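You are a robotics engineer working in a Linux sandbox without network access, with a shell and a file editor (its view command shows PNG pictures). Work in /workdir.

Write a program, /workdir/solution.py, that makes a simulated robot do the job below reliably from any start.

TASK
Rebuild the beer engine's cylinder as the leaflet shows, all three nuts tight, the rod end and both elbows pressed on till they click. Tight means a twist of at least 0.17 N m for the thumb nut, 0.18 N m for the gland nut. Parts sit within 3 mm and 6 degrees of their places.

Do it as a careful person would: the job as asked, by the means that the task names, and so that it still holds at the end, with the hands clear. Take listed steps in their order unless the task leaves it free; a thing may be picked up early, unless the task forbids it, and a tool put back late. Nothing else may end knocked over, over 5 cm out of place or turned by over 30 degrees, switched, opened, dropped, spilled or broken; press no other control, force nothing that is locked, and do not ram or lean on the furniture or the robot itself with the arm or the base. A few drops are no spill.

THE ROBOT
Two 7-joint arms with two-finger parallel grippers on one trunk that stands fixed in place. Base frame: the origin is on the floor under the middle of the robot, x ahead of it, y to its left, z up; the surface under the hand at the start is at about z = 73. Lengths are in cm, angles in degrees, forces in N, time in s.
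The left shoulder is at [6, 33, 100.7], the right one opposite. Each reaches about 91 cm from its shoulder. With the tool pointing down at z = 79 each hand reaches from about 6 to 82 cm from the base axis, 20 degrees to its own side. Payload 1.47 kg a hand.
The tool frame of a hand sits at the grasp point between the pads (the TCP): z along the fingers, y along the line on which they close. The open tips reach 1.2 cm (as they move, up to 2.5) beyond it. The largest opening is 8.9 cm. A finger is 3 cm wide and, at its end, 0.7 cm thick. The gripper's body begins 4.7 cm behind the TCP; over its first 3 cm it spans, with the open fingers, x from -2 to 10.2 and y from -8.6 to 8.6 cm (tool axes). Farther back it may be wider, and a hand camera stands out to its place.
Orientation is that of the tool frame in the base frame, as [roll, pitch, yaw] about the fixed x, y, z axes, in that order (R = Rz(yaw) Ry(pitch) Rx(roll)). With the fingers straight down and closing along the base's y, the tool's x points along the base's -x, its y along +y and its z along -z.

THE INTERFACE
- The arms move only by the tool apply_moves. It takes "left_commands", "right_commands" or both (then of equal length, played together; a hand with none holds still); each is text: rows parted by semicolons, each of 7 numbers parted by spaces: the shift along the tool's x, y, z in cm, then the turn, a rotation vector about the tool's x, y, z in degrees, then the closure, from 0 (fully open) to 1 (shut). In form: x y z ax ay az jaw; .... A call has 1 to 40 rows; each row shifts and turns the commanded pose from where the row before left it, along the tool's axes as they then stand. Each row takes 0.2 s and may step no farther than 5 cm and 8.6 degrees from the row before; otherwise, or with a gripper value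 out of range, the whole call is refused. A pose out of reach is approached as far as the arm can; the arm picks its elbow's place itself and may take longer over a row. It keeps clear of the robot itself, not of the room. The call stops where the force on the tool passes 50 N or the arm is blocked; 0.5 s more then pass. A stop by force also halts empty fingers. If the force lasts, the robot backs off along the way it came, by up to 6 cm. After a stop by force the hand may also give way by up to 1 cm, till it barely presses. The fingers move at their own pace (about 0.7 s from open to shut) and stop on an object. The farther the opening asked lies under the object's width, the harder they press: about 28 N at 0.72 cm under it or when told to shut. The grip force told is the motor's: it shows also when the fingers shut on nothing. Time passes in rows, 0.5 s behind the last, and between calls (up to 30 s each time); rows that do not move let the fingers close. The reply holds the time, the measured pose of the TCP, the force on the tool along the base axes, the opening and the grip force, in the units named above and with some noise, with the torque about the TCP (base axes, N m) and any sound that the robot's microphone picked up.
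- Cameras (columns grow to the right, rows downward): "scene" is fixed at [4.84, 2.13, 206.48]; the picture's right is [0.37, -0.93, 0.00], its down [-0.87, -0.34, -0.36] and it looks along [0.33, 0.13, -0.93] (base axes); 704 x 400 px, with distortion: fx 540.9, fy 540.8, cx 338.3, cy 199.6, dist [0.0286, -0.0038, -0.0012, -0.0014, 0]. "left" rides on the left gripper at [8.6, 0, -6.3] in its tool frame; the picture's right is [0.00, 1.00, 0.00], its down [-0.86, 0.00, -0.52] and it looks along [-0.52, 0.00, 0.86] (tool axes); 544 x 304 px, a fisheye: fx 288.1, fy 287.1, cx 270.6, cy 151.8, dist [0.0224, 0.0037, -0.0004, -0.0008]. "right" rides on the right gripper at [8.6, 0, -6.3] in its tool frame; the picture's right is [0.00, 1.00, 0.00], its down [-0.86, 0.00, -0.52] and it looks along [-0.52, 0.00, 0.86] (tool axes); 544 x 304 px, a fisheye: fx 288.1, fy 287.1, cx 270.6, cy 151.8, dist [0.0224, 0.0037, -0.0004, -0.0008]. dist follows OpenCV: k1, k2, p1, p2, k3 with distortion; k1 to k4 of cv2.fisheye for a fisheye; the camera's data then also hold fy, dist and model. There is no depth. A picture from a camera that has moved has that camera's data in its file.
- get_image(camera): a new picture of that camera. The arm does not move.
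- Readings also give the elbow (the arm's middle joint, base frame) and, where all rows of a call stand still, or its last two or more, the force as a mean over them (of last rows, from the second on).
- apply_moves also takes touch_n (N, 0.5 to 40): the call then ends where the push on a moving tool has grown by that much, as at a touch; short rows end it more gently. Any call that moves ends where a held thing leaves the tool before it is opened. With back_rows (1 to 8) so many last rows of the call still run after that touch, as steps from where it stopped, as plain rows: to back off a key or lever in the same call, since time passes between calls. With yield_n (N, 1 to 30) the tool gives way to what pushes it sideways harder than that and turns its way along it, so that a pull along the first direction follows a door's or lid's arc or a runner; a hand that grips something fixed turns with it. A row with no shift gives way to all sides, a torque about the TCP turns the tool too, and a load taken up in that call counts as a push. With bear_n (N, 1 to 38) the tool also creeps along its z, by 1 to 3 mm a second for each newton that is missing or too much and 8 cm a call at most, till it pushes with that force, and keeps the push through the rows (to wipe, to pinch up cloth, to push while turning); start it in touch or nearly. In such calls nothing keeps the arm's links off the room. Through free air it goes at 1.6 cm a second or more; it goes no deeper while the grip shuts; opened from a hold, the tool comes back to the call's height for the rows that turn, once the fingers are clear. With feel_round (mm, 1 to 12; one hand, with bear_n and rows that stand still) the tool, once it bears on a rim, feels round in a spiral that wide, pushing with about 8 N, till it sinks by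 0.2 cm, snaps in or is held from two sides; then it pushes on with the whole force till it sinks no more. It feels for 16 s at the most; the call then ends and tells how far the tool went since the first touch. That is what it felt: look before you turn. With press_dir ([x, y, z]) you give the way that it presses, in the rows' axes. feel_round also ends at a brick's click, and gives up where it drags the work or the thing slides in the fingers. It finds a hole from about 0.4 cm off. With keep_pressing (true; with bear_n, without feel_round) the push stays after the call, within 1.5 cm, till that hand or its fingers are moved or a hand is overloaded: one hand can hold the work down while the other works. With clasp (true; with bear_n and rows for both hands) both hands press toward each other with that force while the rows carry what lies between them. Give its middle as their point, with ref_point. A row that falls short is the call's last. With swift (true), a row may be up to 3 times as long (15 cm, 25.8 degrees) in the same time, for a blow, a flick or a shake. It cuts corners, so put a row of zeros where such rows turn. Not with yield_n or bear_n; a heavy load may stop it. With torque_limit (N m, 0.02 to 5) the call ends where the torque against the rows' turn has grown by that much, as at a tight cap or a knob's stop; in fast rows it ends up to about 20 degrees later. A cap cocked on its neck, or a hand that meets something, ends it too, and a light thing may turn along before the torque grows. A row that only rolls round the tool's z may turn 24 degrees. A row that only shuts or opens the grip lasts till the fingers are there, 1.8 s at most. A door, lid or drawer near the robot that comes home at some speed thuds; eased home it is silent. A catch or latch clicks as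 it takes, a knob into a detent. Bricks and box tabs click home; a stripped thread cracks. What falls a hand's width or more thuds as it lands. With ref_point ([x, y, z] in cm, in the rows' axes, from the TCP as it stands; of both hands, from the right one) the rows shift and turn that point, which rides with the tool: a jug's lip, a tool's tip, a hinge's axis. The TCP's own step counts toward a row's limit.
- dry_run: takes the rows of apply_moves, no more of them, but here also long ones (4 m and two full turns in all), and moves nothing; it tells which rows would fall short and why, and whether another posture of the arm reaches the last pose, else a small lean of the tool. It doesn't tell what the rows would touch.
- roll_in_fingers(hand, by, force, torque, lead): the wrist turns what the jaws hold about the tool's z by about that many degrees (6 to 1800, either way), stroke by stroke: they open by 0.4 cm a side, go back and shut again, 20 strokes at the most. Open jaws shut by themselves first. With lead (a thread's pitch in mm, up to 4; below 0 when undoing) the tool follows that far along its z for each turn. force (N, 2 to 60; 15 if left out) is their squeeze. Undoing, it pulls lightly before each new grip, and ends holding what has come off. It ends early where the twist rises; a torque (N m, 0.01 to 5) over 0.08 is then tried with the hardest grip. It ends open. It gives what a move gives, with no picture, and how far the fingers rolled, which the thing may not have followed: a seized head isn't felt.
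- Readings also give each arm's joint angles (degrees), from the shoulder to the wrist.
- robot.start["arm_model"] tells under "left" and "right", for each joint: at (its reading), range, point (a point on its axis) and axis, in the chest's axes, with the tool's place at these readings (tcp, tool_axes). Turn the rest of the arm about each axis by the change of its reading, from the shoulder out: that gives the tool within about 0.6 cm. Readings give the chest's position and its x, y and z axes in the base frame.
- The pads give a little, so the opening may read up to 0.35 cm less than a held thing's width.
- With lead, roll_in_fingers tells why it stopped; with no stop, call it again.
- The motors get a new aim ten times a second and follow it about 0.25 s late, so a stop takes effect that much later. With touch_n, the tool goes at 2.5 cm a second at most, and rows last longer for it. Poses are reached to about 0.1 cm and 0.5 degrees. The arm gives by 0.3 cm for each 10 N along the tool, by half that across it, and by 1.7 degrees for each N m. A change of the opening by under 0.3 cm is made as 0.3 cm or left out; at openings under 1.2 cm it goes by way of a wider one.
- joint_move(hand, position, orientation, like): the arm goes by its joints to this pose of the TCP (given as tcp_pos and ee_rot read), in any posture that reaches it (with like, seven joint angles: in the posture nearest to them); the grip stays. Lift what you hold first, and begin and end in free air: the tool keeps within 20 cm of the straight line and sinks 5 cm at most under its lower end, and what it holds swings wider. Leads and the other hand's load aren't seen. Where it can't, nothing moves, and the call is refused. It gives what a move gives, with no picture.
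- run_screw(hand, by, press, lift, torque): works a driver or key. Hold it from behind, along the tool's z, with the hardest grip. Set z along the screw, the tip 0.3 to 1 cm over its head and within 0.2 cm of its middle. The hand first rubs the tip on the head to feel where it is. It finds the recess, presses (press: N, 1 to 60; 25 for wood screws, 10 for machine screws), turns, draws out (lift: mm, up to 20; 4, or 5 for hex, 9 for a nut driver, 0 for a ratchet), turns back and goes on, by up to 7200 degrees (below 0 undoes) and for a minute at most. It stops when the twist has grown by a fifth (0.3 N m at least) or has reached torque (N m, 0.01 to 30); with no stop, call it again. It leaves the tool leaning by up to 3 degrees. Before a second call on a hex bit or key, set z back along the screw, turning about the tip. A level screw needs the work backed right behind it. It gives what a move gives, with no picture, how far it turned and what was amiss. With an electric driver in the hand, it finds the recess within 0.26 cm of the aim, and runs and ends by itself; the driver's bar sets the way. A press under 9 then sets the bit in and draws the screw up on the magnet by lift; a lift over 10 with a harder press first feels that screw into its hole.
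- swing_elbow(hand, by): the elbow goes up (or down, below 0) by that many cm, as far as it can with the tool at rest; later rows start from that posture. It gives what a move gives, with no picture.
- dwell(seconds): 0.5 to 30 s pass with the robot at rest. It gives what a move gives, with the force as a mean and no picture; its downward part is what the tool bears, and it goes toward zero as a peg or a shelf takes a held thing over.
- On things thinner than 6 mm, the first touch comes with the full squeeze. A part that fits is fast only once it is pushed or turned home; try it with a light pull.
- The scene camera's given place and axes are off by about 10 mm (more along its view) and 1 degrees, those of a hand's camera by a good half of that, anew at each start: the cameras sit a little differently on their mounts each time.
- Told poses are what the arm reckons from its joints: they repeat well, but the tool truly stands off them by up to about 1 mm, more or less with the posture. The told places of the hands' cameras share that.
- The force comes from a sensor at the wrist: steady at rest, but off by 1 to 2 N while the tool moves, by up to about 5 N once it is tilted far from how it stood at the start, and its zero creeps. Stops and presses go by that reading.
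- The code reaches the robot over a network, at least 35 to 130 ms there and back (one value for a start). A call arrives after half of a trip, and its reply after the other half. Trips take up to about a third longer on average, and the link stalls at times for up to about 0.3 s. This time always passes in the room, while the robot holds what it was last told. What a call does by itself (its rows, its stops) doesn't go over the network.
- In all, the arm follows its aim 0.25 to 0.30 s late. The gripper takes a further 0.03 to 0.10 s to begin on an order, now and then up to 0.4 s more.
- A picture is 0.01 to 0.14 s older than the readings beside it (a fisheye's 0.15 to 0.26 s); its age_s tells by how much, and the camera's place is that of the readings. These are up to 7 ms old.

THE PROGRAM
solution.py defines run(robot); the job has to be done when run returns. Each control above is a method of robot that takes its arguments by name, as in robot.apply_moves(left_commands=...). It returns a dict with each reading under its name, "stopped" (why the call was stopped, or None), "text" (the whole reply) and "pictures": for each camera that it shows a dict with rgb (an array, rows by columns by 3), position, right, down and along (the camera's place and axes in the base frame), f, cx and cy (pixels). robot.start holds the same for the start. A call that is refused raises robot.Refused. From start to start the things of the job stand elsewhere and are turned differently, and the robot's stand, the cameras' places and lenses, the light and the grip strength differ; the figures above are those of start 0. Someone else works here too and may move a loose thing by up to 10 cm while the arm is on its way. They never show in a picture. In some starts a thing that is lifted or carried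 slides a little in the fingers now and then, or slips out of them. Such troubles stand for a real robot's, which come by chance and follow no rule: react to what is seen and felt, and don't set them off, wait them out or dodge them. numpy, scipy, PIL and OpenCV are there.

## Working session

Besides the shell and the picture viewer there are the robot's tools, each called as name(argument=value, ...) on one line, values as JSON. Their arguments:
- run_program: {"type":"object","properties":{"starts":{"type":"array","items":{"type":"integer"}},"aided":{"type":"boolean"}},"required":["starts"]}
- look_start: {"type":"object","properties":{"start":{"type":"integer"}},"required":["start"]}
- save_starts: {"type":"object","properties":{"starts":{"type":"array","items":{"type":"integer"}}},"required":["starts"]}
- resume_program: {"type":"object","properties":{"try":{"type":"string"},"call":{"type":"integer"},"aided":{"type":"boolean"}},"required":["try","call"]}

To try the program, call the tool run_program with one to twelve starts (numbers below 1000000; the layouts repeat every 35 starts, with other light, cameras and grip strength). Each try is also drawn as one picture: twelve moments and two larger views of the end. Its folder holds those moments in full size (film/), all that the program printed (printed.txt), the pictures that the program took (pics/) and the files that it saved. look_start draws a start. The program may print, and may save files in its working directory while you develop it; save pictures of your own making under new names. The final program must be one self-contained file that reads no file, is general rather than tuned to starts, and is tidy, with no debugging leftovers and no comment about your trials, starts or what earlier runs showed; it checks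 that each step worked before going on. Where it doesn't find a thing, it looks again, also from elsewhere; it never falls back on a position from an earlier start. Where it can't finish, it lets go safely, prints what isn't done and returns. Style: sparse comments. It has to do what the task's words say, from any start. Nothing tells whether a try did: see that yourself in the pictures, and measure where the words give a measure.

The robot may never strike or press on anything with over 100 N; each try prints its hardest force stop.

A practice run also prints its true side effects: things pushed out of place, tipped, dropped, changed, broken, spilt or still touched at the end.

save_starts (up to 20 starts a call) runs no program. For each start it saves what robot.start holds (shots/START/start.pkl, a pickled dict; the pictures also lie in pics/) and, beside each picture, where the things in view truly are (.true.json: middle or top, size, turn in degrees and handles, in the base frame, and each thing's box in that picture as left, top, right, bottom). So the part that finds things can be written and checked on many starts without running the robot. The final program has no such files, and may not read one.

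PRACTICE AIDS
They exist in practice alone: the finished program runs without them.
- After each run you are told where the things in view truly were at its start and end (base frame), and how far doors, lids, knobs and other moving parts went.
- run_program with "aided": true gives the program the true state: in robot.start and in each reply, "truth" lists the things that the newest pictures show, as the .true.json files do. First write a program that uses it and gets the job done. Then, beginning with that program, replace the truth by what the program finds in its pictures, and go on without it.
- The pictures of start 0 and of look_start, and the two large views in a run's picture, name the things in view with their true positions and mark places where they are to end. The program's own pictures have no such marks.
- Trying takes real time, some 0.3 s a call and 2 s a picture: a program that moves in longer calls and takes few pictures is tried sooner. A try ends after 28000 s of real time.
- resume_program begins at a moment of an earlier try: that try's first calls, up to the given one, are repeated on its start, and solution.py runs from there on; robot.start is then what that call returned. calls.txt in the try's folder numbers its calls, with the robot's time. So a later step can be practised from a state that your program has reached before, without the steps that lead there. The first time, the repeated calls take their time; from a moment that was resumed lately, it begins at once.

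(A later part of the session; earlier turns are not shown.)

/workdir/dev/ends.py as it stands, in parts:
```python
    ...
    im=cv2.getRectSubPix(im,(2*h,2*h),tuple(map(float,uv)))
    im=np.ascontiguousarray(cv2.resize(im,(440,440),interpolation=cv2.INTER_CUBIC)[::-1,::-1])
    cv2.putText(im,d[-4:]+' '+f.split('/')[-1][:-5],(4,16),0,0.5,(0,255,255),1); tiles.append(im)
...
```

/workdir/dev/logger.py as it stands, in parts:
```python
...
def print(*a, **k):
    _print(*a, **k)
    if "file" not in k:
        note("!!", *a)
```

View /tmp/m.png

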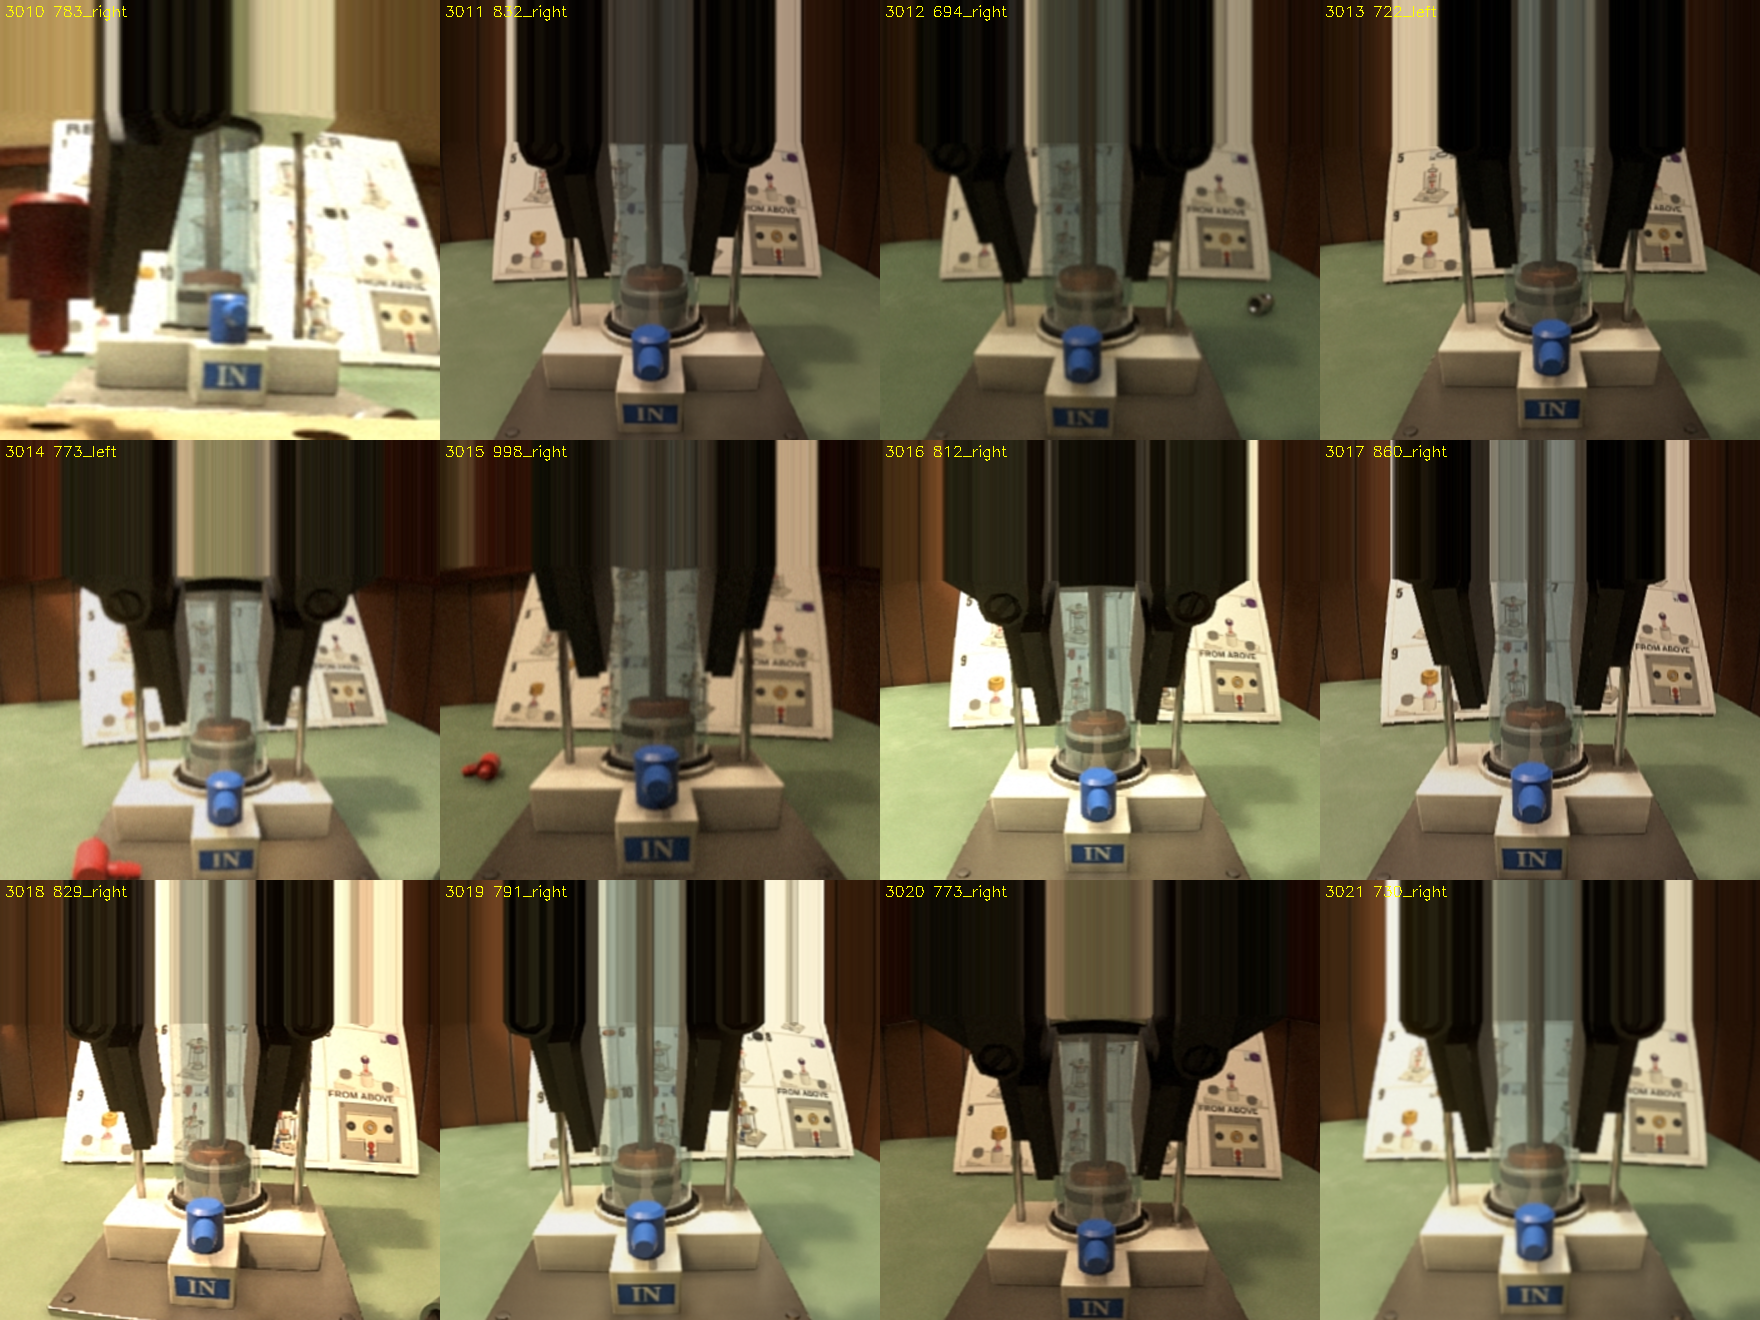

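```bash
cd /workdir && diff dev/keep/v38/k_nuts.py src/k_nuts.py | grep -c '^[<>]'; python3 - <<'EOF'
import glob,re
for d in sorted(glob.glob('runs/046_*'))+sorted(glob.glob('runs/043_*')):
    t=open(d+'/notes.txt').read(); sec=dict((m[0],m[1]) for m in re.findall(r'\] # (\w+)\n(.*?)(?=\] # |\Z)',t,re.S))
    if 'rod_end' not in sec: continue
    st=lambda k:re.findall(r'strain \S+ ([\d.]+)/',sec[k])
    print(d[-13:],'2nd',st('second_nut')[-1:],'both',st('tighten_both')[-3:],'gland',st('gland_nut')[-1:],
          'clicks',[len(re.findall(r'heard:.*(?:click|snap)',sec[k])) for k in('inlet_elbow','outlet_elbow','rod_end')])
EOF
```

```text
6
046_start2031 2nd ['0.25'] both ['0.07', '0.26', '0.30'] gland ['0.26'] clicks [1, 1, 1]
046_start2034 2nd ['0.27'] both ['0.23', '0.28', '0.28'] gland ['0.29'] clicks [1, 1, 1]
046_start2036 2nd ['0.26'] both ['0.18', '0.24', '0.28'] gland ['0.28'] clicks [1, 1, 1]
046_start2037 2nd ['0.30'] both ['0.21', '0.30', '0.33'] gland ['0.31'] clicks [1, 1, 1]
046_start2040 2nd ['0.27'] both ['0.06', '0.30', '0.27'] gland ['0.47'] clicks [1, 1, 1]
046_start2041 2nd ['0.25'] both ['0.24', '0.27', '0.25'] gland ['0.37'] clicks [1, 1, 1]
046_start2042 2nd ['0.32'] both ['0.10', '0.30', '0.28'] gland ['0.33'] clicks [1, 1, 1]
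046_start2043 2nd ['0.24'] both ['0.17', '0.24', '0.30'] gland ['0.26'] clicks [1, 1, 1]
046_start2044 2nd ['0.24'] both ['0.22', '0.25', '0.35'] gland ['0.38'] clicks [1, 1, 1]
046_start2045 2nd ['0.27'] both ['0.24', '0.31', '0.29'] gland ['0.34'] clicks [1, 1, 1]
046_start2046 2nd ['0.24'] both ['0.19', '0.30', '0.31'] gland ['0.47'] clicks [1, 1, 1]
043_start2030 2nd ['0.25'] both ['0.16', '0.30', '0.29'] gland ['0.27'] clicks [1, 1, 1]
043_start2032 2nd ['0.24'] both ['0.22', '0.33', '0.29'] gland ['0.49'] clicks [1, 1, 1]
043_start2033 2nd ['0.28'] both ['0.25', '0.25', '0.34'] gland ['0.32'] clicks [1, 1, 1]
043_start2038 2nd ['0.29'] both ['0.09', '0.26', '0.29'] gland ['0.31'] clicks [1, 1, 1]
043_start2039 2nd ['0.23'] both ['0.22', '0.28', '0.34'] gland ['0.30'] clicks [1, 1, 1]
043_start2050 2nd ['0.25'] both ['0.22', '0.31', '0.24'] gland ['0.25'] clicks [1, 1, 1]
043_start2057 2nd ['0.24'] both ['0.23', '0.35', '0.35'] gland ['0.39'] clicks [1, 1, 1]
043_start2058 2nd ['0.26'] both ['0.22', '0.27', '0.32'] gland ['0.25'] clicks [1, 1, 1]
043_start2059 2nd ['0.25'] both ['0.22', '0.28', '0.27'] gland ['0.34'] clicks [1, 1, 1]
043_start2063 2nd ['0.26'] both ['0.18', '0.31', '0.27'] gland ['0.36'] clicks [1, 1, 1]
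043_start2064 2nd ['0.26'] both ['0.18', '0.29', '0.29'] gland ['0.46'] clicks [1, 1, 1]
```

run_program(starts=[3022,3023,3024,3025,3026,3027,3028,3029,3030,3031,3032,3033], aided=false)

```text
start 3022: the program ran to its end; ended at 1365 s after 797 calls; force stops 0; side effects: none; picture: runs/050_start3022/film.png
truly, at the start (base frame, cm): inlet valve middle [47.4, -33.5, 74.4], turned -79.0 degrees; barrel seal middle [61.2, -21.0, 73.3], turned 103.0 degrees; barrel seal middle [77.2, -17.4, 73.3], turned 4.0 degrees; cylinder barrel middle [65.2, -50.2, 78.9], turned -36.0 degrees; piston middle [81.7, -25.4, 83.5], turned -140.0 degrees; piston flap middle [76.6, -35.3, 73.4], turned -43.0 degrees; top end middle [45.9, -57.2, 75.2], turned 145.0 degrees; rod seal middle [74.7, -43.1, 73.5], turned 151.0 degrees; thumb nut middle [33.2, -51.1, 73.9], turned -110.0 degrees; thumb nut middle [55.7, -62.2, 73.9], turned -143.0 degrees; gland nut middle [36.7, -42.3, 74.0], turned -18.0 degrees; rod end middle [44.4, -39.5, 73.9], turned 39.0 degrees; inlet elbow middle [69.5, -6.5, 73.7], turned -39.0 degrees; outlet elbow middle [25.8, -44.7, 73.7], turned 50.0 degrees
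truly, at the end (base frame, cm): inlet valve middle [58.6, -41.6, 76.3], turned -32.0 degrees; barrel seal middle [58.6, -41.5, 76.6], turned 133.0 degrees; barrel seal middle [58.6, -41.6, 87.7], turned 105.0 degrees; cylinder barrel middle [58.5, -41.6, 82.2], turned -6.0 degrees; piston middle [58.6, -41.6, 86.7], turned -155.0 degrees; piston flap middle [58.6, -41.6, 79.4], turned -2.0 degrees; top end middle [57.6, -40.6, 90.3], turned -135.0 degrees; rod seal middle [58.6, -41.6, 92.5], turned -149.0 degrees; thumb nut middle [55.0, -45.1, 90.4], turned -66.0 degrees; thumb nut middle [62.1, -38.1, 90.4], turned 66.0 degrees; gland nut middle [58.6, -41.6, 92.4], turned 0.0 degrees; rod end middle [58.6, -41.6, 97.8], turned -89.0 degrees; inlet elbow middle [53.9, -37.0, 76.8], turned -136.0 degrees; outlet elbow middle [54.8, -37.8, 90.1], turned -134.0 degrees
gland_nut: the gland nut has left the fingers
The cylinder is rebuilt.

start 3023: the program ran to its end; ended at 1589 s after 822 calls; force stops 0; side effects: none; picture: runs/050_start3023/film.png
truly, at the start (base frame, cm): inlet valve middle [69.2, 26.8, 74.4], turned 18.0 degrees; barrel seal middle [72.0, 16.9, 73.3], turned -59.0 degrees; barrel seal middle [49.3, 22.7, 73.3], turned -122.0 degrees; cylinder barrel middle [43.0, 40.7, 78.9], turned -10.0 degrees; piston middle [65.5, 32.7, 83.5], turned 43.0 degrees; piston flap middle [43.1, 31.2, 73.4], turned -34.0 degrees; top end middle [68.4, -9.9, 75.2], turned 23.0 degrees; rod seal middle [63.5, 23.7, 73.5], turned 62.0 degrees; thumb nut middle [47.7, -4.2, 73.9], turned 164.0 degrees; thumb nut middle [57.2, -0.6, 73.9], turned 84.0 degrees; gland nut middle [47.5, 2.0, 74.0], turned 41.0 degrees; rod end middle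 [41.0, -7.8, 73.9], turned 54.0 degrees; inlet elbow middle [39.0, 33.5, 74.6], turned -172.0 degrees; outlet elbow middle [47.5, 21.8, 74.2], turned 17.0 degrees
truly, at the end (base frame, cm): barrel seal middle [60.8, 12.1, 76.5], turned -135.0 degrees; cylinder barrel middle [60.8, 12.1, 82.2], turned -85.0 degrees; piston middle [60.8, 12.0, 86.7], turned 28.0 degrees; piston flap middle [60.8, 12.0, 79.4], turned -31.0 degrees; top end middle [59.4, 12.0, 90.3], turned -90.0 degrees; thumb nut middle [60.8, 7.0, 90.4], turned 88.0 degrees; thumb nut middle [60.8, 17.0, 90.4], turned -113.0 degrees; gland nut middle [60.9, 12.0, 92.4], turned 53.0 degrees; rod end middle [60.8, 12.1, 97.8], turned -165.0 degrees; inlet elbow middle [54.2, 12.0, 76.8], turned -88.0 degrees; outlet elbow middle [55.5, 12.0, 90.1], turned -90.0 degrees; blue stopper middle [51.3, -58.5, 76.4], turned 90.0 degrees; red stopper middle [51.3, -64.5, 76.4], turned 90.0 degrees
The cylinder is rebuilt.

start 3024: the program ran to its end; ended at 1741 s after 949 calls; force stops 1, the hardest at 50 N; side effects: none; picture: runs/050_start3024/film.png
truly, at the start (base frame, cm): inlet valve middle [52.7, 40.5, 74.4], turned 179.0 degrees; barrel seal middle [58.2, 21.6, 73.3], turned 94.0 degrees; barrel seal middle [50.1, 48.8, 73.3], turned -1.0 degrees; cylinder barrel middle [72.5, 9.9, 78.9], turned -96.0 degrees; piston middle [77.4, 28.7, 83.5], turned 155.0 degrees; piston flap middle [74.0, -4.4, 73.4], turned -159.0 degrees; top end middle [68.0, -14.5, 75.2], turned -175.0 degrees; rod seal middle [68.5, 27.9, 73.5], turned 27.0 degrees; thumb nut middle [37.0, -13.4, 73.9], turned -95.0 degrees; thumb nut middle [42.0, -14.2, 73.9], turned -71.0 degrees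; gland nut middle [48.8, -13.7, 74.0], turned 168.0 degrees; rod end middle [57.6, -19.5, 73.9], turned -72.0 degrees; inlet elbow middle [56.8, -7.9, 73.7], turned -110.0 degrees; outlet elbow middle [67.4, 10.2, 74.0], turned -13.0 degrees
truly, at the end (base frame, cm): barrel seal middle [60.8, 7.0, 76.6], turned 167.0 degrees; barrel seal middle [60.8, 7.0, 87.7], turned 131.0 degrees; cylinder barrel middle [60.8, 7.0, 82.2], turned -35.0 degrees; piston middle [60.8, 7.0, 86.7], turned 125.0 degrees; piston flap middle [60.8, 7.1, 79.4], turned -162.0 degrees; top end middle [59.4, 7.0, 90.3], turned -90.0 degrees; thumb nut middle [60.8, 2.0, 90.4], turned -72.0 degrees; thumb nut middle [60.8, 12.0, 90.4], turned -5.0 degrees; gland nut middle [60.9, 7.0, 92.4], turned -159.0 degrees; rod end middle [60.8, 7.0, 97.8], turned 150.0 degrees; inlet elbow middle [54.3, 7.0, 76.8], turned -91.0 degrees; outlet elbow middle [55.5, 7.0, 90.1], turned -91.0 degrees; blue stopper middle [51.3, -63.5, 76.4], turned 90.0 degrees
lower_seal: the barrel seal has left the fingers
lower_seal: the barrel seal has left the fingers
rod_seal: the rod seal has left the fingers
The cylinder is rebuilt.

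start 3025: the program ran to its end; ended at 1738 s after 905 calls; force stops 0; side effects: none; picture: runs/050_start3025/film.png
truly, at the start (base frame, cm): inlet valve middle [60.3, 0.2, 74.4], turned 89.0 degrees; barrel seal middle [59.0, 29.1, 73.3], turned 139.0 degrees; barrel seal middle [42.4, 29.0, 73.3], turned -151.0 degrees; cylinder barrel middle [59.8, 38.1, 78.9], turned 86.0 degrees; piston middle [47.8, 39.9, 83.5], turned -175.0 degrees; piston flap middle [70.4, 4.5, 73.4], turned 114.0 degrees; top end middle [68.6, -10.5, 75.2], turned -13.0 degrees; rod seal middle [73.8, 14.9, 73.5], turned 18.0 degrees; thumb nut middle [44.0, -4.4, 73.9], turned 35.0 degrees; thumb nut middle [39.7, -9.9, 73.9], turned -18.0 degrees; gland nut middle [53.4, -1.5, 74.0], turned -79.0 degrees; rod end middle [48.7, 10.5, 73.9], turned -130.0 degrees; inlet elbow middle [41.5, 32.6, 74.0], turned 77.0 degrees; outlet elbow middle [35.3, 18.5, 73.7], turned -178.0 degrees
truly, at the end (base frame, cm): barrel seal middle [60.9, 11.9, 76.5], turned 64.0 degrees; cylinder barrel middle [60.9, 12.0, 82.1], turned 25.0 degrees; piston middle [60.9, 11.9, 86.7], turned 154.0 degrees; piston flap middle [60.8, 12.0, 79.4], turned 158.0 degrees; top end middle [59.4, 12.0, 90.3], turned -90.0 degrees; thumb nut middle [60.8, 17.0, 90.4], turned 97.0 degrees; thumb nut middle [60.8, 7.0, 90.4], turned -93.0 degrees; gland nut middle [60.9, 11.9, 92.4], turned -39.0 degrees; rod end middle [60.8, 11.9, 97.8], turned -165.0 degrees; inlet elbow middle [54.3, 12.0, 76.8], turned -92.0 degrees; outlet elbow middle [55.5, 12.0, 90.1], turned -91.0 degrees; blue stopper middle [51.3, -58.5, 76.4], turned 90.0 degrees; red stopper middle [51.3, -64.5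, 76.4], turned 90.0 degrees
The cylinder is rebuilt.

start 3026: the program ran to its end; ended at 1730 s after 952 calls; force stops 0; side effects: none; picture: runs/050_start3026/film.png
truly, at the start (base frame, cm): inlet valve middle [57.4, 17.8, 74.4], turned 111.0 degrees; barrel seal middle [54.2, 4.2, 73.3], turned -124.0 degrees; barrel seal middle [54.9, 38.7, 73.3], turned -166.0 degrees; cylinder barrel middle [75.9, 33.5, 78.9], turned -152.0 degrees; piston middle [77.6, 21.4, 83.5], turned 25.0 degrees; piston flap middle [69.0, 23.4, 73.4], turned 164.0 degrees; top end middle [70.9, -12.6, 75.2], turned -158.0 degrees; rod seal middle [62.2, 29.7, 73.5], turned -9.0 degrees; thumb nut middle [48.7, -11.4, 73.9], turned 104.0 degrees; thumb nut middle [57.2, -18.7, 73.9], turned 97.0 degrees; gland nut middle [56.2, -8.6, 74.0], turned -105.0 degrees; rod end middle [46.8, -5.6, 73.9], turned 136.0 degrees; inlet elbow middle [50.8, 17.9, 73.7], turned -136.0 degrees; outlet elbow middle [54.0, 28.8, 73.7], turned 174.0 degrees
truly, at the end (base frame, cm): barrel seal middle [65.8, 7.1, 76.5], turned -64.0 degrees; cylinder barrel middle [65.8, 7.1, 82.2], turned 147.0 degrees; piston middle [65.8, 7.0, 86.7], turned 9.0 degrees; piston flap middle [65.8, 7.0, 79.4], turned 134.0 degrees; top end middle [64.4, 7.0, 90.3], turned -90.0 degrees; thumb nut middle [65.8, 12.0, 90.4], turned -176.0 degrees; thumb nut middle [65.8, 2.0, 90.4], turned 18.0 degrees; gland nut middle [65.9, 7.0, 92.4], turned -87.0 degrees; rod end middle [65.8, 7.0, 97.8], turned 88.0 degrees; inlet elbow middle [59.2, 7.0, 76.8], turned -90.0 degrees; outlet elbow middle [60.5, 7.0, 90.1], turned -90.0 degrees
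The cylinder is rebuilt.

start 3027: the program ran to its end; ended at 1890 s after 1004 calls; force stops 0; side effects: none; picture: runs/050_start3027/film.png
truly, at the start (base frame, cm): inlet valve middle [45.9, 42.4, 74.4], turned 80.0 degrees; barrel seal middle [70.4, 7.2, 73.3], turned -51.0 degrees; barrel seal middle [50.1, 53.8, 73.3], turned -20.0 degrees; cylinder barrel middle [66.7, 22.4, 78.9], turned -135.0 degrees; piston middle [68.9, 42.0, 83.5], turned -55.0 degrees; piston flap middle [37.2, 24.6, 73.4], turned 3.0 degrees; top end middle [70.3, -7.5, 75.2], turned -102.0 degrees; rod seal middle [47.2, 15.2, 73.5], turned -18.0 degrees; thumb nut middle [39.2, -4.7, 73.9], turned -9.0 degrees; thumb nut middle [39.5, -13.5, 73.9], turned -1.0 degrees; gland nut middle [57.4, -2.6, 74.0], turned -68.0 degrees; rod end middle [50.8, 0.1, 73.9], turned 26.0 degrees; inlet elbow middle [52.6, 28.6, 73.7], turned 30.0 degrees; outlet elbow middle [75.2, 13.0, 73.7], turned 67.0 degrees
truly, at the end (base frame, cm): barrel seal middle [60.9, 12.0, 76.5], turned -157.0 degrees; cylinder barrel middle [61.0, 12.0, 82.1], turned -118.0 degrees; piston middle [60.9, 12.0, 86.7], turned -86.0 degrees; top end middle [59.4, 12.1, 90.3], turned -90.0 degrees; thumb nut middle [60.8, 17.0, 90.4], turned 50.0 degrees; thumb nut middle [60.8, 7.0, 90.4], turned -57.0 degrees; gland nut middle [60.9, 12.0, 92.4], turned -67.0 degrees; rod end middle [60.9, 12.0, 97.8], turned 88.0 degrees; inlet elbow middle [54.2, 12.0, 76.8], turned -88.0 degrees; outlet elbow middle [55.5, 12.1, 90.1], turned -91.0 degrees; blue stopper middle [51.3, -58.5, 76.4], turned 90.0 degrees; red stopper middle [51.3, -64.5, 76.4], turned 90.0 degrees
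valve: the inlet valve has left the fingers
barrel: the barrel has left the fingers
outlet_elbow: the outlet elbow has left the fingers
The cylinder is rebuilt.

start 3028: the program ran to its end; ended at 1457 s after 789 calls; force stops 0; side effects: none; picture: runs/050_start3028/film.png
truly, at the start (base frame, cm): inlet valve middle [39.7, 28.2, 74.4], turned -88.0 degrees; barrel seal middle [60.7, 25.5, 73.3], turned -108.0 degrees; barrel seal middle [48.6, 23.9, 73.3], turned -50.0 degrees; cylinder barrel middle [64.9, 15.4, 78.9], turned -94.0 degrees; piston middle [54.4, 43.1, 83.5], turned 130.0 degrees; piston flap middle [46.3, 44.4, 73.4], turned 127.0 degrees; top end middle [61.5, -8.9, 75.2], turned -79.0 degrees; rod seal middle [41.7, 9.8, 73.5], turned -134.0 degrees; thumb nut middle [39.3, 20.0, 73.9], turned -41.0 degrees; thumb nut middle [35.5, -5.6, 73.9], turned -90.0 degrees; gland nut middle [42.2, -6.5, 74.0], turned 75.0 degrees; rod end middle [50.0, -17.0, 73.9], turned -129.0 degrees; inlet elbow middle [40.3, -15.9, 73.7], turned 76.0 degrees; outlet elbow middle [52.1, -3.9, 73.7], turned 82.0 degrees
truly, at the end (base frame, cm): barrel seal middle [55.7, 7.0, 87.7], turned -101.0 degrees; barrel seal middle [55.8, 7.0, 76.5], turned -128.0 degrees; cylinder barrel middle [55.8, 7.0, 82.1], turned -139.0 degrees; piston middle [55.8, 7.0, 86.7], turned 85.0 degrees; piston flap middle [55.9, 7.1, 79.4], turned 80.0 degrees; top end middle [54.4, 7.0, 90.3], turned -90.0 degrees; thumb nut middle [55.8, 12.0, 90.4], turned 7.0 degrees; thumb nut middle [55.8, 2.0, 90.4], turned -119.0 degrees; gland nut middle [55.9, 7.0, 92.4], turned 78.0 degrees; rod end middle [55.8, 7.1, 97.8], turned -165.0 degrees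; inlet elbow middle [49.2, 7.0, 76.8], turned -89.0 degrees; outlet elbow middle [50.5, 7.0, 90.1], turned -90.0 degrees; blue stopper middle [46.3, -63.5, 76.4], turned 90.0 degrees
The cylinder is rebuilt.

start 3029: the program ran to its end; ended at 1412 s after 785 calls; force stops 0; side effects: none; picture: runs/050_start3029/film.png
truly, at the start (base frame, cm): inlet valve middle [61.0, 25.6, 75.1], turned -15.0 degrees; barrel seal middle [59.2, 23.5, 73.3], turned -95.0 degrees; barrel seal middle [47.8, 27.1, 73.3], turned -115.0 degrees; cylinder barrel middle [62.7, 32.4, 78.9], turned -172.0 degrees; piston middle [72.8, 16.0, 83.5], turned -47.0 degrees; piston flap middle [75.5, -2.9, 73.4], turned -138.0 degrees; top end middle [54.6, -12.2, 75.2], turned -172.0 degrees; rod seal middle [72.3, 27.1, 73.5], turned 86.0 degrees; thumb nut middle [72.7, 7.8, 73.9], turned -153.0 degrees; thumb nut middle [55.0, -24.7, 73.9], turned 125.0 degrees; gland nut middle [72.6, -14.2, 74.0], turned -97.0 degrees; rod end middle [40.7, -16.0, 73.9], turned -85.0 degrees; inlet elbow middle [59.3, 14.6, 73.7], turned -11.0 degrees; outlet elbow middle [42.5, 18.7, 73.7], turned 29.0 degrees
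truly, at the end (base frame, cm): barrel seal middle [60.8, 2.0, 76.5], turned -169.0 degrees; cylinder barrel middle [60.8, 1.9, 82.1], turned 127.0 degrees; piston middle [60.9, 2.0, 86.7], turned -62.0 degrees; top end middle [59.4, 2.0, 90.3], turned -90.0 degrees; thumb nut middle [60.8, 7.0, 90.4], turned -135.0 degrees; thumb nut middle [60.8, -3.0, 90.4], turned -174.0 degrees; gland nut middle [60.9, 2.0, 92.4], turned -85.0 degrees; rod end middle [60.9, 1.9, 97.9], turned 180.0 degrees; inlet elbow middle [54.2, 2.0, 76.8], turned -89.0 degrees; outlet elbow middle [55.5, 2.0, 90.1], turned -88.0 degrees
The cylinder is rebuilt.

start 3030: the program ran to its end; ended at 1988 s after 1041 calls; force stops 0; side effects: none; picture: runs/050_start3030/film.png
truly, at the start (base frame, cm): inlet valve middle [60.1, 2.2, 74.4], turned 162.0 degrees; barrel seal middle [52.2, 23.2, 73.3], turned -105.0 degrees; barrel seal middle [37.2, -2.4, 73.3], turned -53.0 degrees; cylinder barrel middle [36.4, 22.1, 78.9], turned -111.0 degrees; piston middle [62.0, 15.5, 83.5], turned 143.0 degrees; piston flap middle [41.9, 6.9, 73.4], turned 1.0 degrees; top end middle [55.0, -27.8, 75.2], turned -93.0 degrees; rod seal middle [37.7, 34.1, 73.5], turned -61.0 degrees; thumb nut middle [48.5, 5.3, 73.9], turned -38.0 degrees; thumb nut middle [61.6, -7.0, 73.9], turned 96.0 degrees; gland nut middle [31.2, -23.5, 74.0], turned -116.0 degrees; rod end middle [40.7, -20.8, 73.9], turned 51.0 degrees; inlet elbow middle [29.8, 22.2, 73.7], turned 96.0 degrees; outlet elbow middle [36.1, 8.9, 73.7], turned -36.0 degrees
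truly, at the end (base frame, cm): barrel seal middle [50.9, -8.0, 76.5], turned 24.0 degrees; cylinder barrel middle [50.9, -8.0, 82.1], turned -112.0 degrees; piston middle [50.9, -8.0, 86.7], turned 114.0 degrees; top end middle [49.4, -8.0, 90.3], turned -90.0 degrees; thumb nut middle [50.8, -13.0, 90.4], turned -36.0 degrees; thumb nut middle [50.8, -3.0, 90.4], turned 147.0 degrees; gland nut middle [50.9, -8.0, 92.4], turned -98.0 degrees; rod end middle [51.0, -8.0, 97.8], turned -150.0 degrees; inlet elbow middle [44.3, -8.0, 76.8], turned -88.0 degrees; outlet elbow middle [45.5, -8.0, 90.1], turned -89.0 degrees
valve: the inlet valve has left the fingers
rod_seal: the right hand finds no way to [ 51.  -8. 102.]
The cylinder is rebuilt.

start 3031: the program ran to its end; ended at 1817 s after 940 calls; force stops 0; side effects: none; picture: runs/050_start3031/film.png
truly, at the start (base frame, cm): inlet valve middle [63.9, 35.4, 74.4], turned -53.0 degrees; barrel seal middle [40.5, 31.9, 73.3], turned -33.0 degrees; barrel seal middle [51.2, 33.4, 73.3], turned -163.0 degrees; cylinder barrel middle [51.0, 16.6, 78.9], turned 83.0 degrees; piston middle [58.6, 21.4, 83.5], turned -125.0 degrees; piston flap middle [70.2, 15.0, 73.4], turned -124.0 degrees; top end middle [71.0, -20.3, 75.2], turned -147.0 degrees; rod seal middle [37.6, 14.0, 73.5], turned -30.0 degrees; thumb nut middle [72.0, -9.2, 73.9], turned -138.0 degrees; thumb nut middle [45.3, -26.6, 73.9], turned 5.0 degrees; gland nut middle [44.1, -18.7, 74.0], turned 59.0 degrees; rod end middle [48.0, 0.0, 73.9], turned 147.0 degrees; inlet elbow middle [55.2, -1.5, 74.3], turned -10.0 degrees; outlet elbow middle [45.1, -6.2, 73.7], turned 172.0 degrees
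truly, at the end (base frame, cm): barrel seal middle [60.8, 2.0, 76.5], turned 109.0 degrees; cylinder barrel middle [60.8, 2.0, 82.2], turned 68.0 degrees; piston middle [60.8, 2.0, 86.7], turned -140.0 degrees; top end middle [59.4, 2.0, 90.3], turned -90.0 degrees; rod seal middle [60.9, 2.1, 92.5], turned -92.0 degrees; thumb nut middle [60.8, 7.0, 90.4], turned 66.0 degrees; thumb nut middle [60.8, -3.0, 90.4], turned 49.0 degrees; gland nut middle [60.9, 2.0, 92.4], turned 66.0 degrees; rod end middle [60.8, 2.0, 97.8], turned 135.0 degrees; inlet elbow middle [54.3, 2.0, 76.8], turned -89.0 degrees; outlet elbow middle [55.5, 2.0, 90.1], turned -88.0 degrees
The cylinder is rebuilt.

start 3032: the program ran to its end; ended at 1568 s after 848 calls; force stops 0; side effects: none; picture: runs/050_start3032/film.png
truly, at the start (base frame, cm): inlet valve middle [65.7, 20.6, 74.4], turned -34.0 degrees; barrel seal middle [35.0, 25.3, 73.3], turned 5.0 degrees; barrel seal middle [44.1, 21.5, 73.3], turned -48.0 degrees; cylinder barrel middle [48.0, 30.3, 78.9], turned -2.0 degrees; piston middle [56.6, 30.1, 83.5], turned -157.0 degrees; piston flap middle [66.2, 2.0, 73.4], turned 83.0 degrees; top end middle [57.7, -10.8, 75.2], turned -138.0 degrees; rod seal middle [61.8, 28.8, 73.5], turned -6.0 degrees; thumb nut middle [59.2, 21.9, 73.9], turned -163.0 degrees; thumb nut middle [40.1, 2.4, 73.9], turned 106.0 degrees; gland nut middle [44.4, -7.3, 74.0], turned 78.0 degrees; rod end middle [32.4, -15.7, 73.9], turned 175.0 degrees; inlet elbow middle [54.2, 24.2, 73.7], turned 98.0 degrees; outlet elbow middle [50.1, 11.6, 74.3], turned -58.0 degrees
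truly, at the end (base frame, cm): barrel seal middle [55.8, 7.0, 76.5], turned -106.0 degrees; cylinder barrel middle [55.8, 7.0, 82.2], turned -92.0 degrees; piston middle [55.8, 7.0, 86.7], turned 172.0 degrees; piston flap middle [55.9, 7.0, 79.4], turned 60.0 degrees; top end middle [54.4, 7.0, 90.3], turned -90.0 degrees; thumb nut middle [55.8, 2.0, 90.4], turned 109.0 degrees; thumb nut middle [55.8, 12.0, 90.4], turned 141.0 degrees; gland nut middle [55.9, 7.0, 92.4], turned 97.0 degrees; rod end middle [55.8, 7.0, 97.8], turned 180.0 degrees; inlet elbow middle [49.2, 7.0, 76.8], turned -90.0 degrees; outlet elbow middle [50.5, 7.0, 90.1], turned -89.0 degrees; blue stopper middle [46.3, -63.5, 76.4], turned 90.0 degrees
rod_seal: the rod seal has left the fingers
The cylinder is rebuilt.

start 3033: the program ran to its end; ended at 1623 s after 870 calls; force stops 0; side effects: none; picture: runs/050_start3033/film.png
truly, at the start (base frame, cm): inlet valve middle [33.5, 37.5, 74.4], turned -50.0 degrees; barrel seal middle [44.0, 12.0, 73.3], turned 52.0 degrees; barrel seal middle [47.5, 47.9, 73.3], turned -109.0 degrees; cylinder barrel middle [32.6, 46.4, 78.9], turned 16.0 degrees; piston middle [55.9, 28.8, 83.5], turned 57.0 degrees; piston flap middle [45.6, 32.4, 73.4], turned 66.0 degrees; top end middle [49.5, -9.5, 75.2], turned -96.0 degrees; rod seal middle [65.9, 22.2, 73.5], turned -168.0 degrees; thumb nut middle [40.8, 2.1, 73.9], turned -130.0 degrees; thumb nut middle [69.7, 5.0, 73.9], turned 94.0 degrees; gland nut middle [44.0, 23.4, 74.0], turned 31.0 degrees; rod end middle [67.7, 12.9, 73.9], turned -25.0 degrees; inlet elbow middle [51.4, 48.2, 74.1], turned 48.0 degrees; outlet elbow middle [37.5, 30.9, 73.7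], turned 44.0 degrees
truly, at the end (base frame, cm): barrel seal middle [55.8, 12.1, 76.5], turned 111.0 degrees; cylinder barrel middle [55.9, 12.1, 82.1], turned -104.0 degrees; piston middle [55.9, 12.0, 86.7], turned 26.0 degrees; piston flap middle [55.9, 12.1, 79.4], turned 23.0 degrees; top end middle [54.4, 12.0, 90.3], turned -90.0 degrees; thumb nut middle [55.8, 7.0, 90.4], turned 150.0 degrees; thumb nut middle [55.8, 17.0, 90.4], turned 33.0 degrees; gland nut middle [55.9, 12.0, 92.4], turned 28.0 degrees; rod end middle [56.0, 12.0, 97.8], turned 101.0 degrees; inlet elbow middle [49.2, 12.0, 76.8], turned -88.0 degrees; outlet elbow middle [50.5, 12.0, 90.1], turned -88.0 degrees; blue stopper middle [46.3, -58.5, 76.4], turned 90.0 degrees; red stopper middle [46.3, -64.5, 76.4], turned 90.0 degrees; red decanter middle [55.3, -61.0, 79.7], turned 90.0 degrees
The cylinder is rebuilt.
```

```bash
cd /workdir && sed -i 's/(440,440)/(330,330)/' dev/ends.py && python3 dev/ends.py 050 "[(58.6,-41.6),(60.9,12),(60.9,7),(60.9,12),(65.9,7),(60.9,12),(55.9,7),(60.9,2),(50.9,-8),(60.9,2),(55.9,7),(55.9,12)]" && cp /tmp/m.png /tmp/ends050.png
```

```text
(no output)
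```

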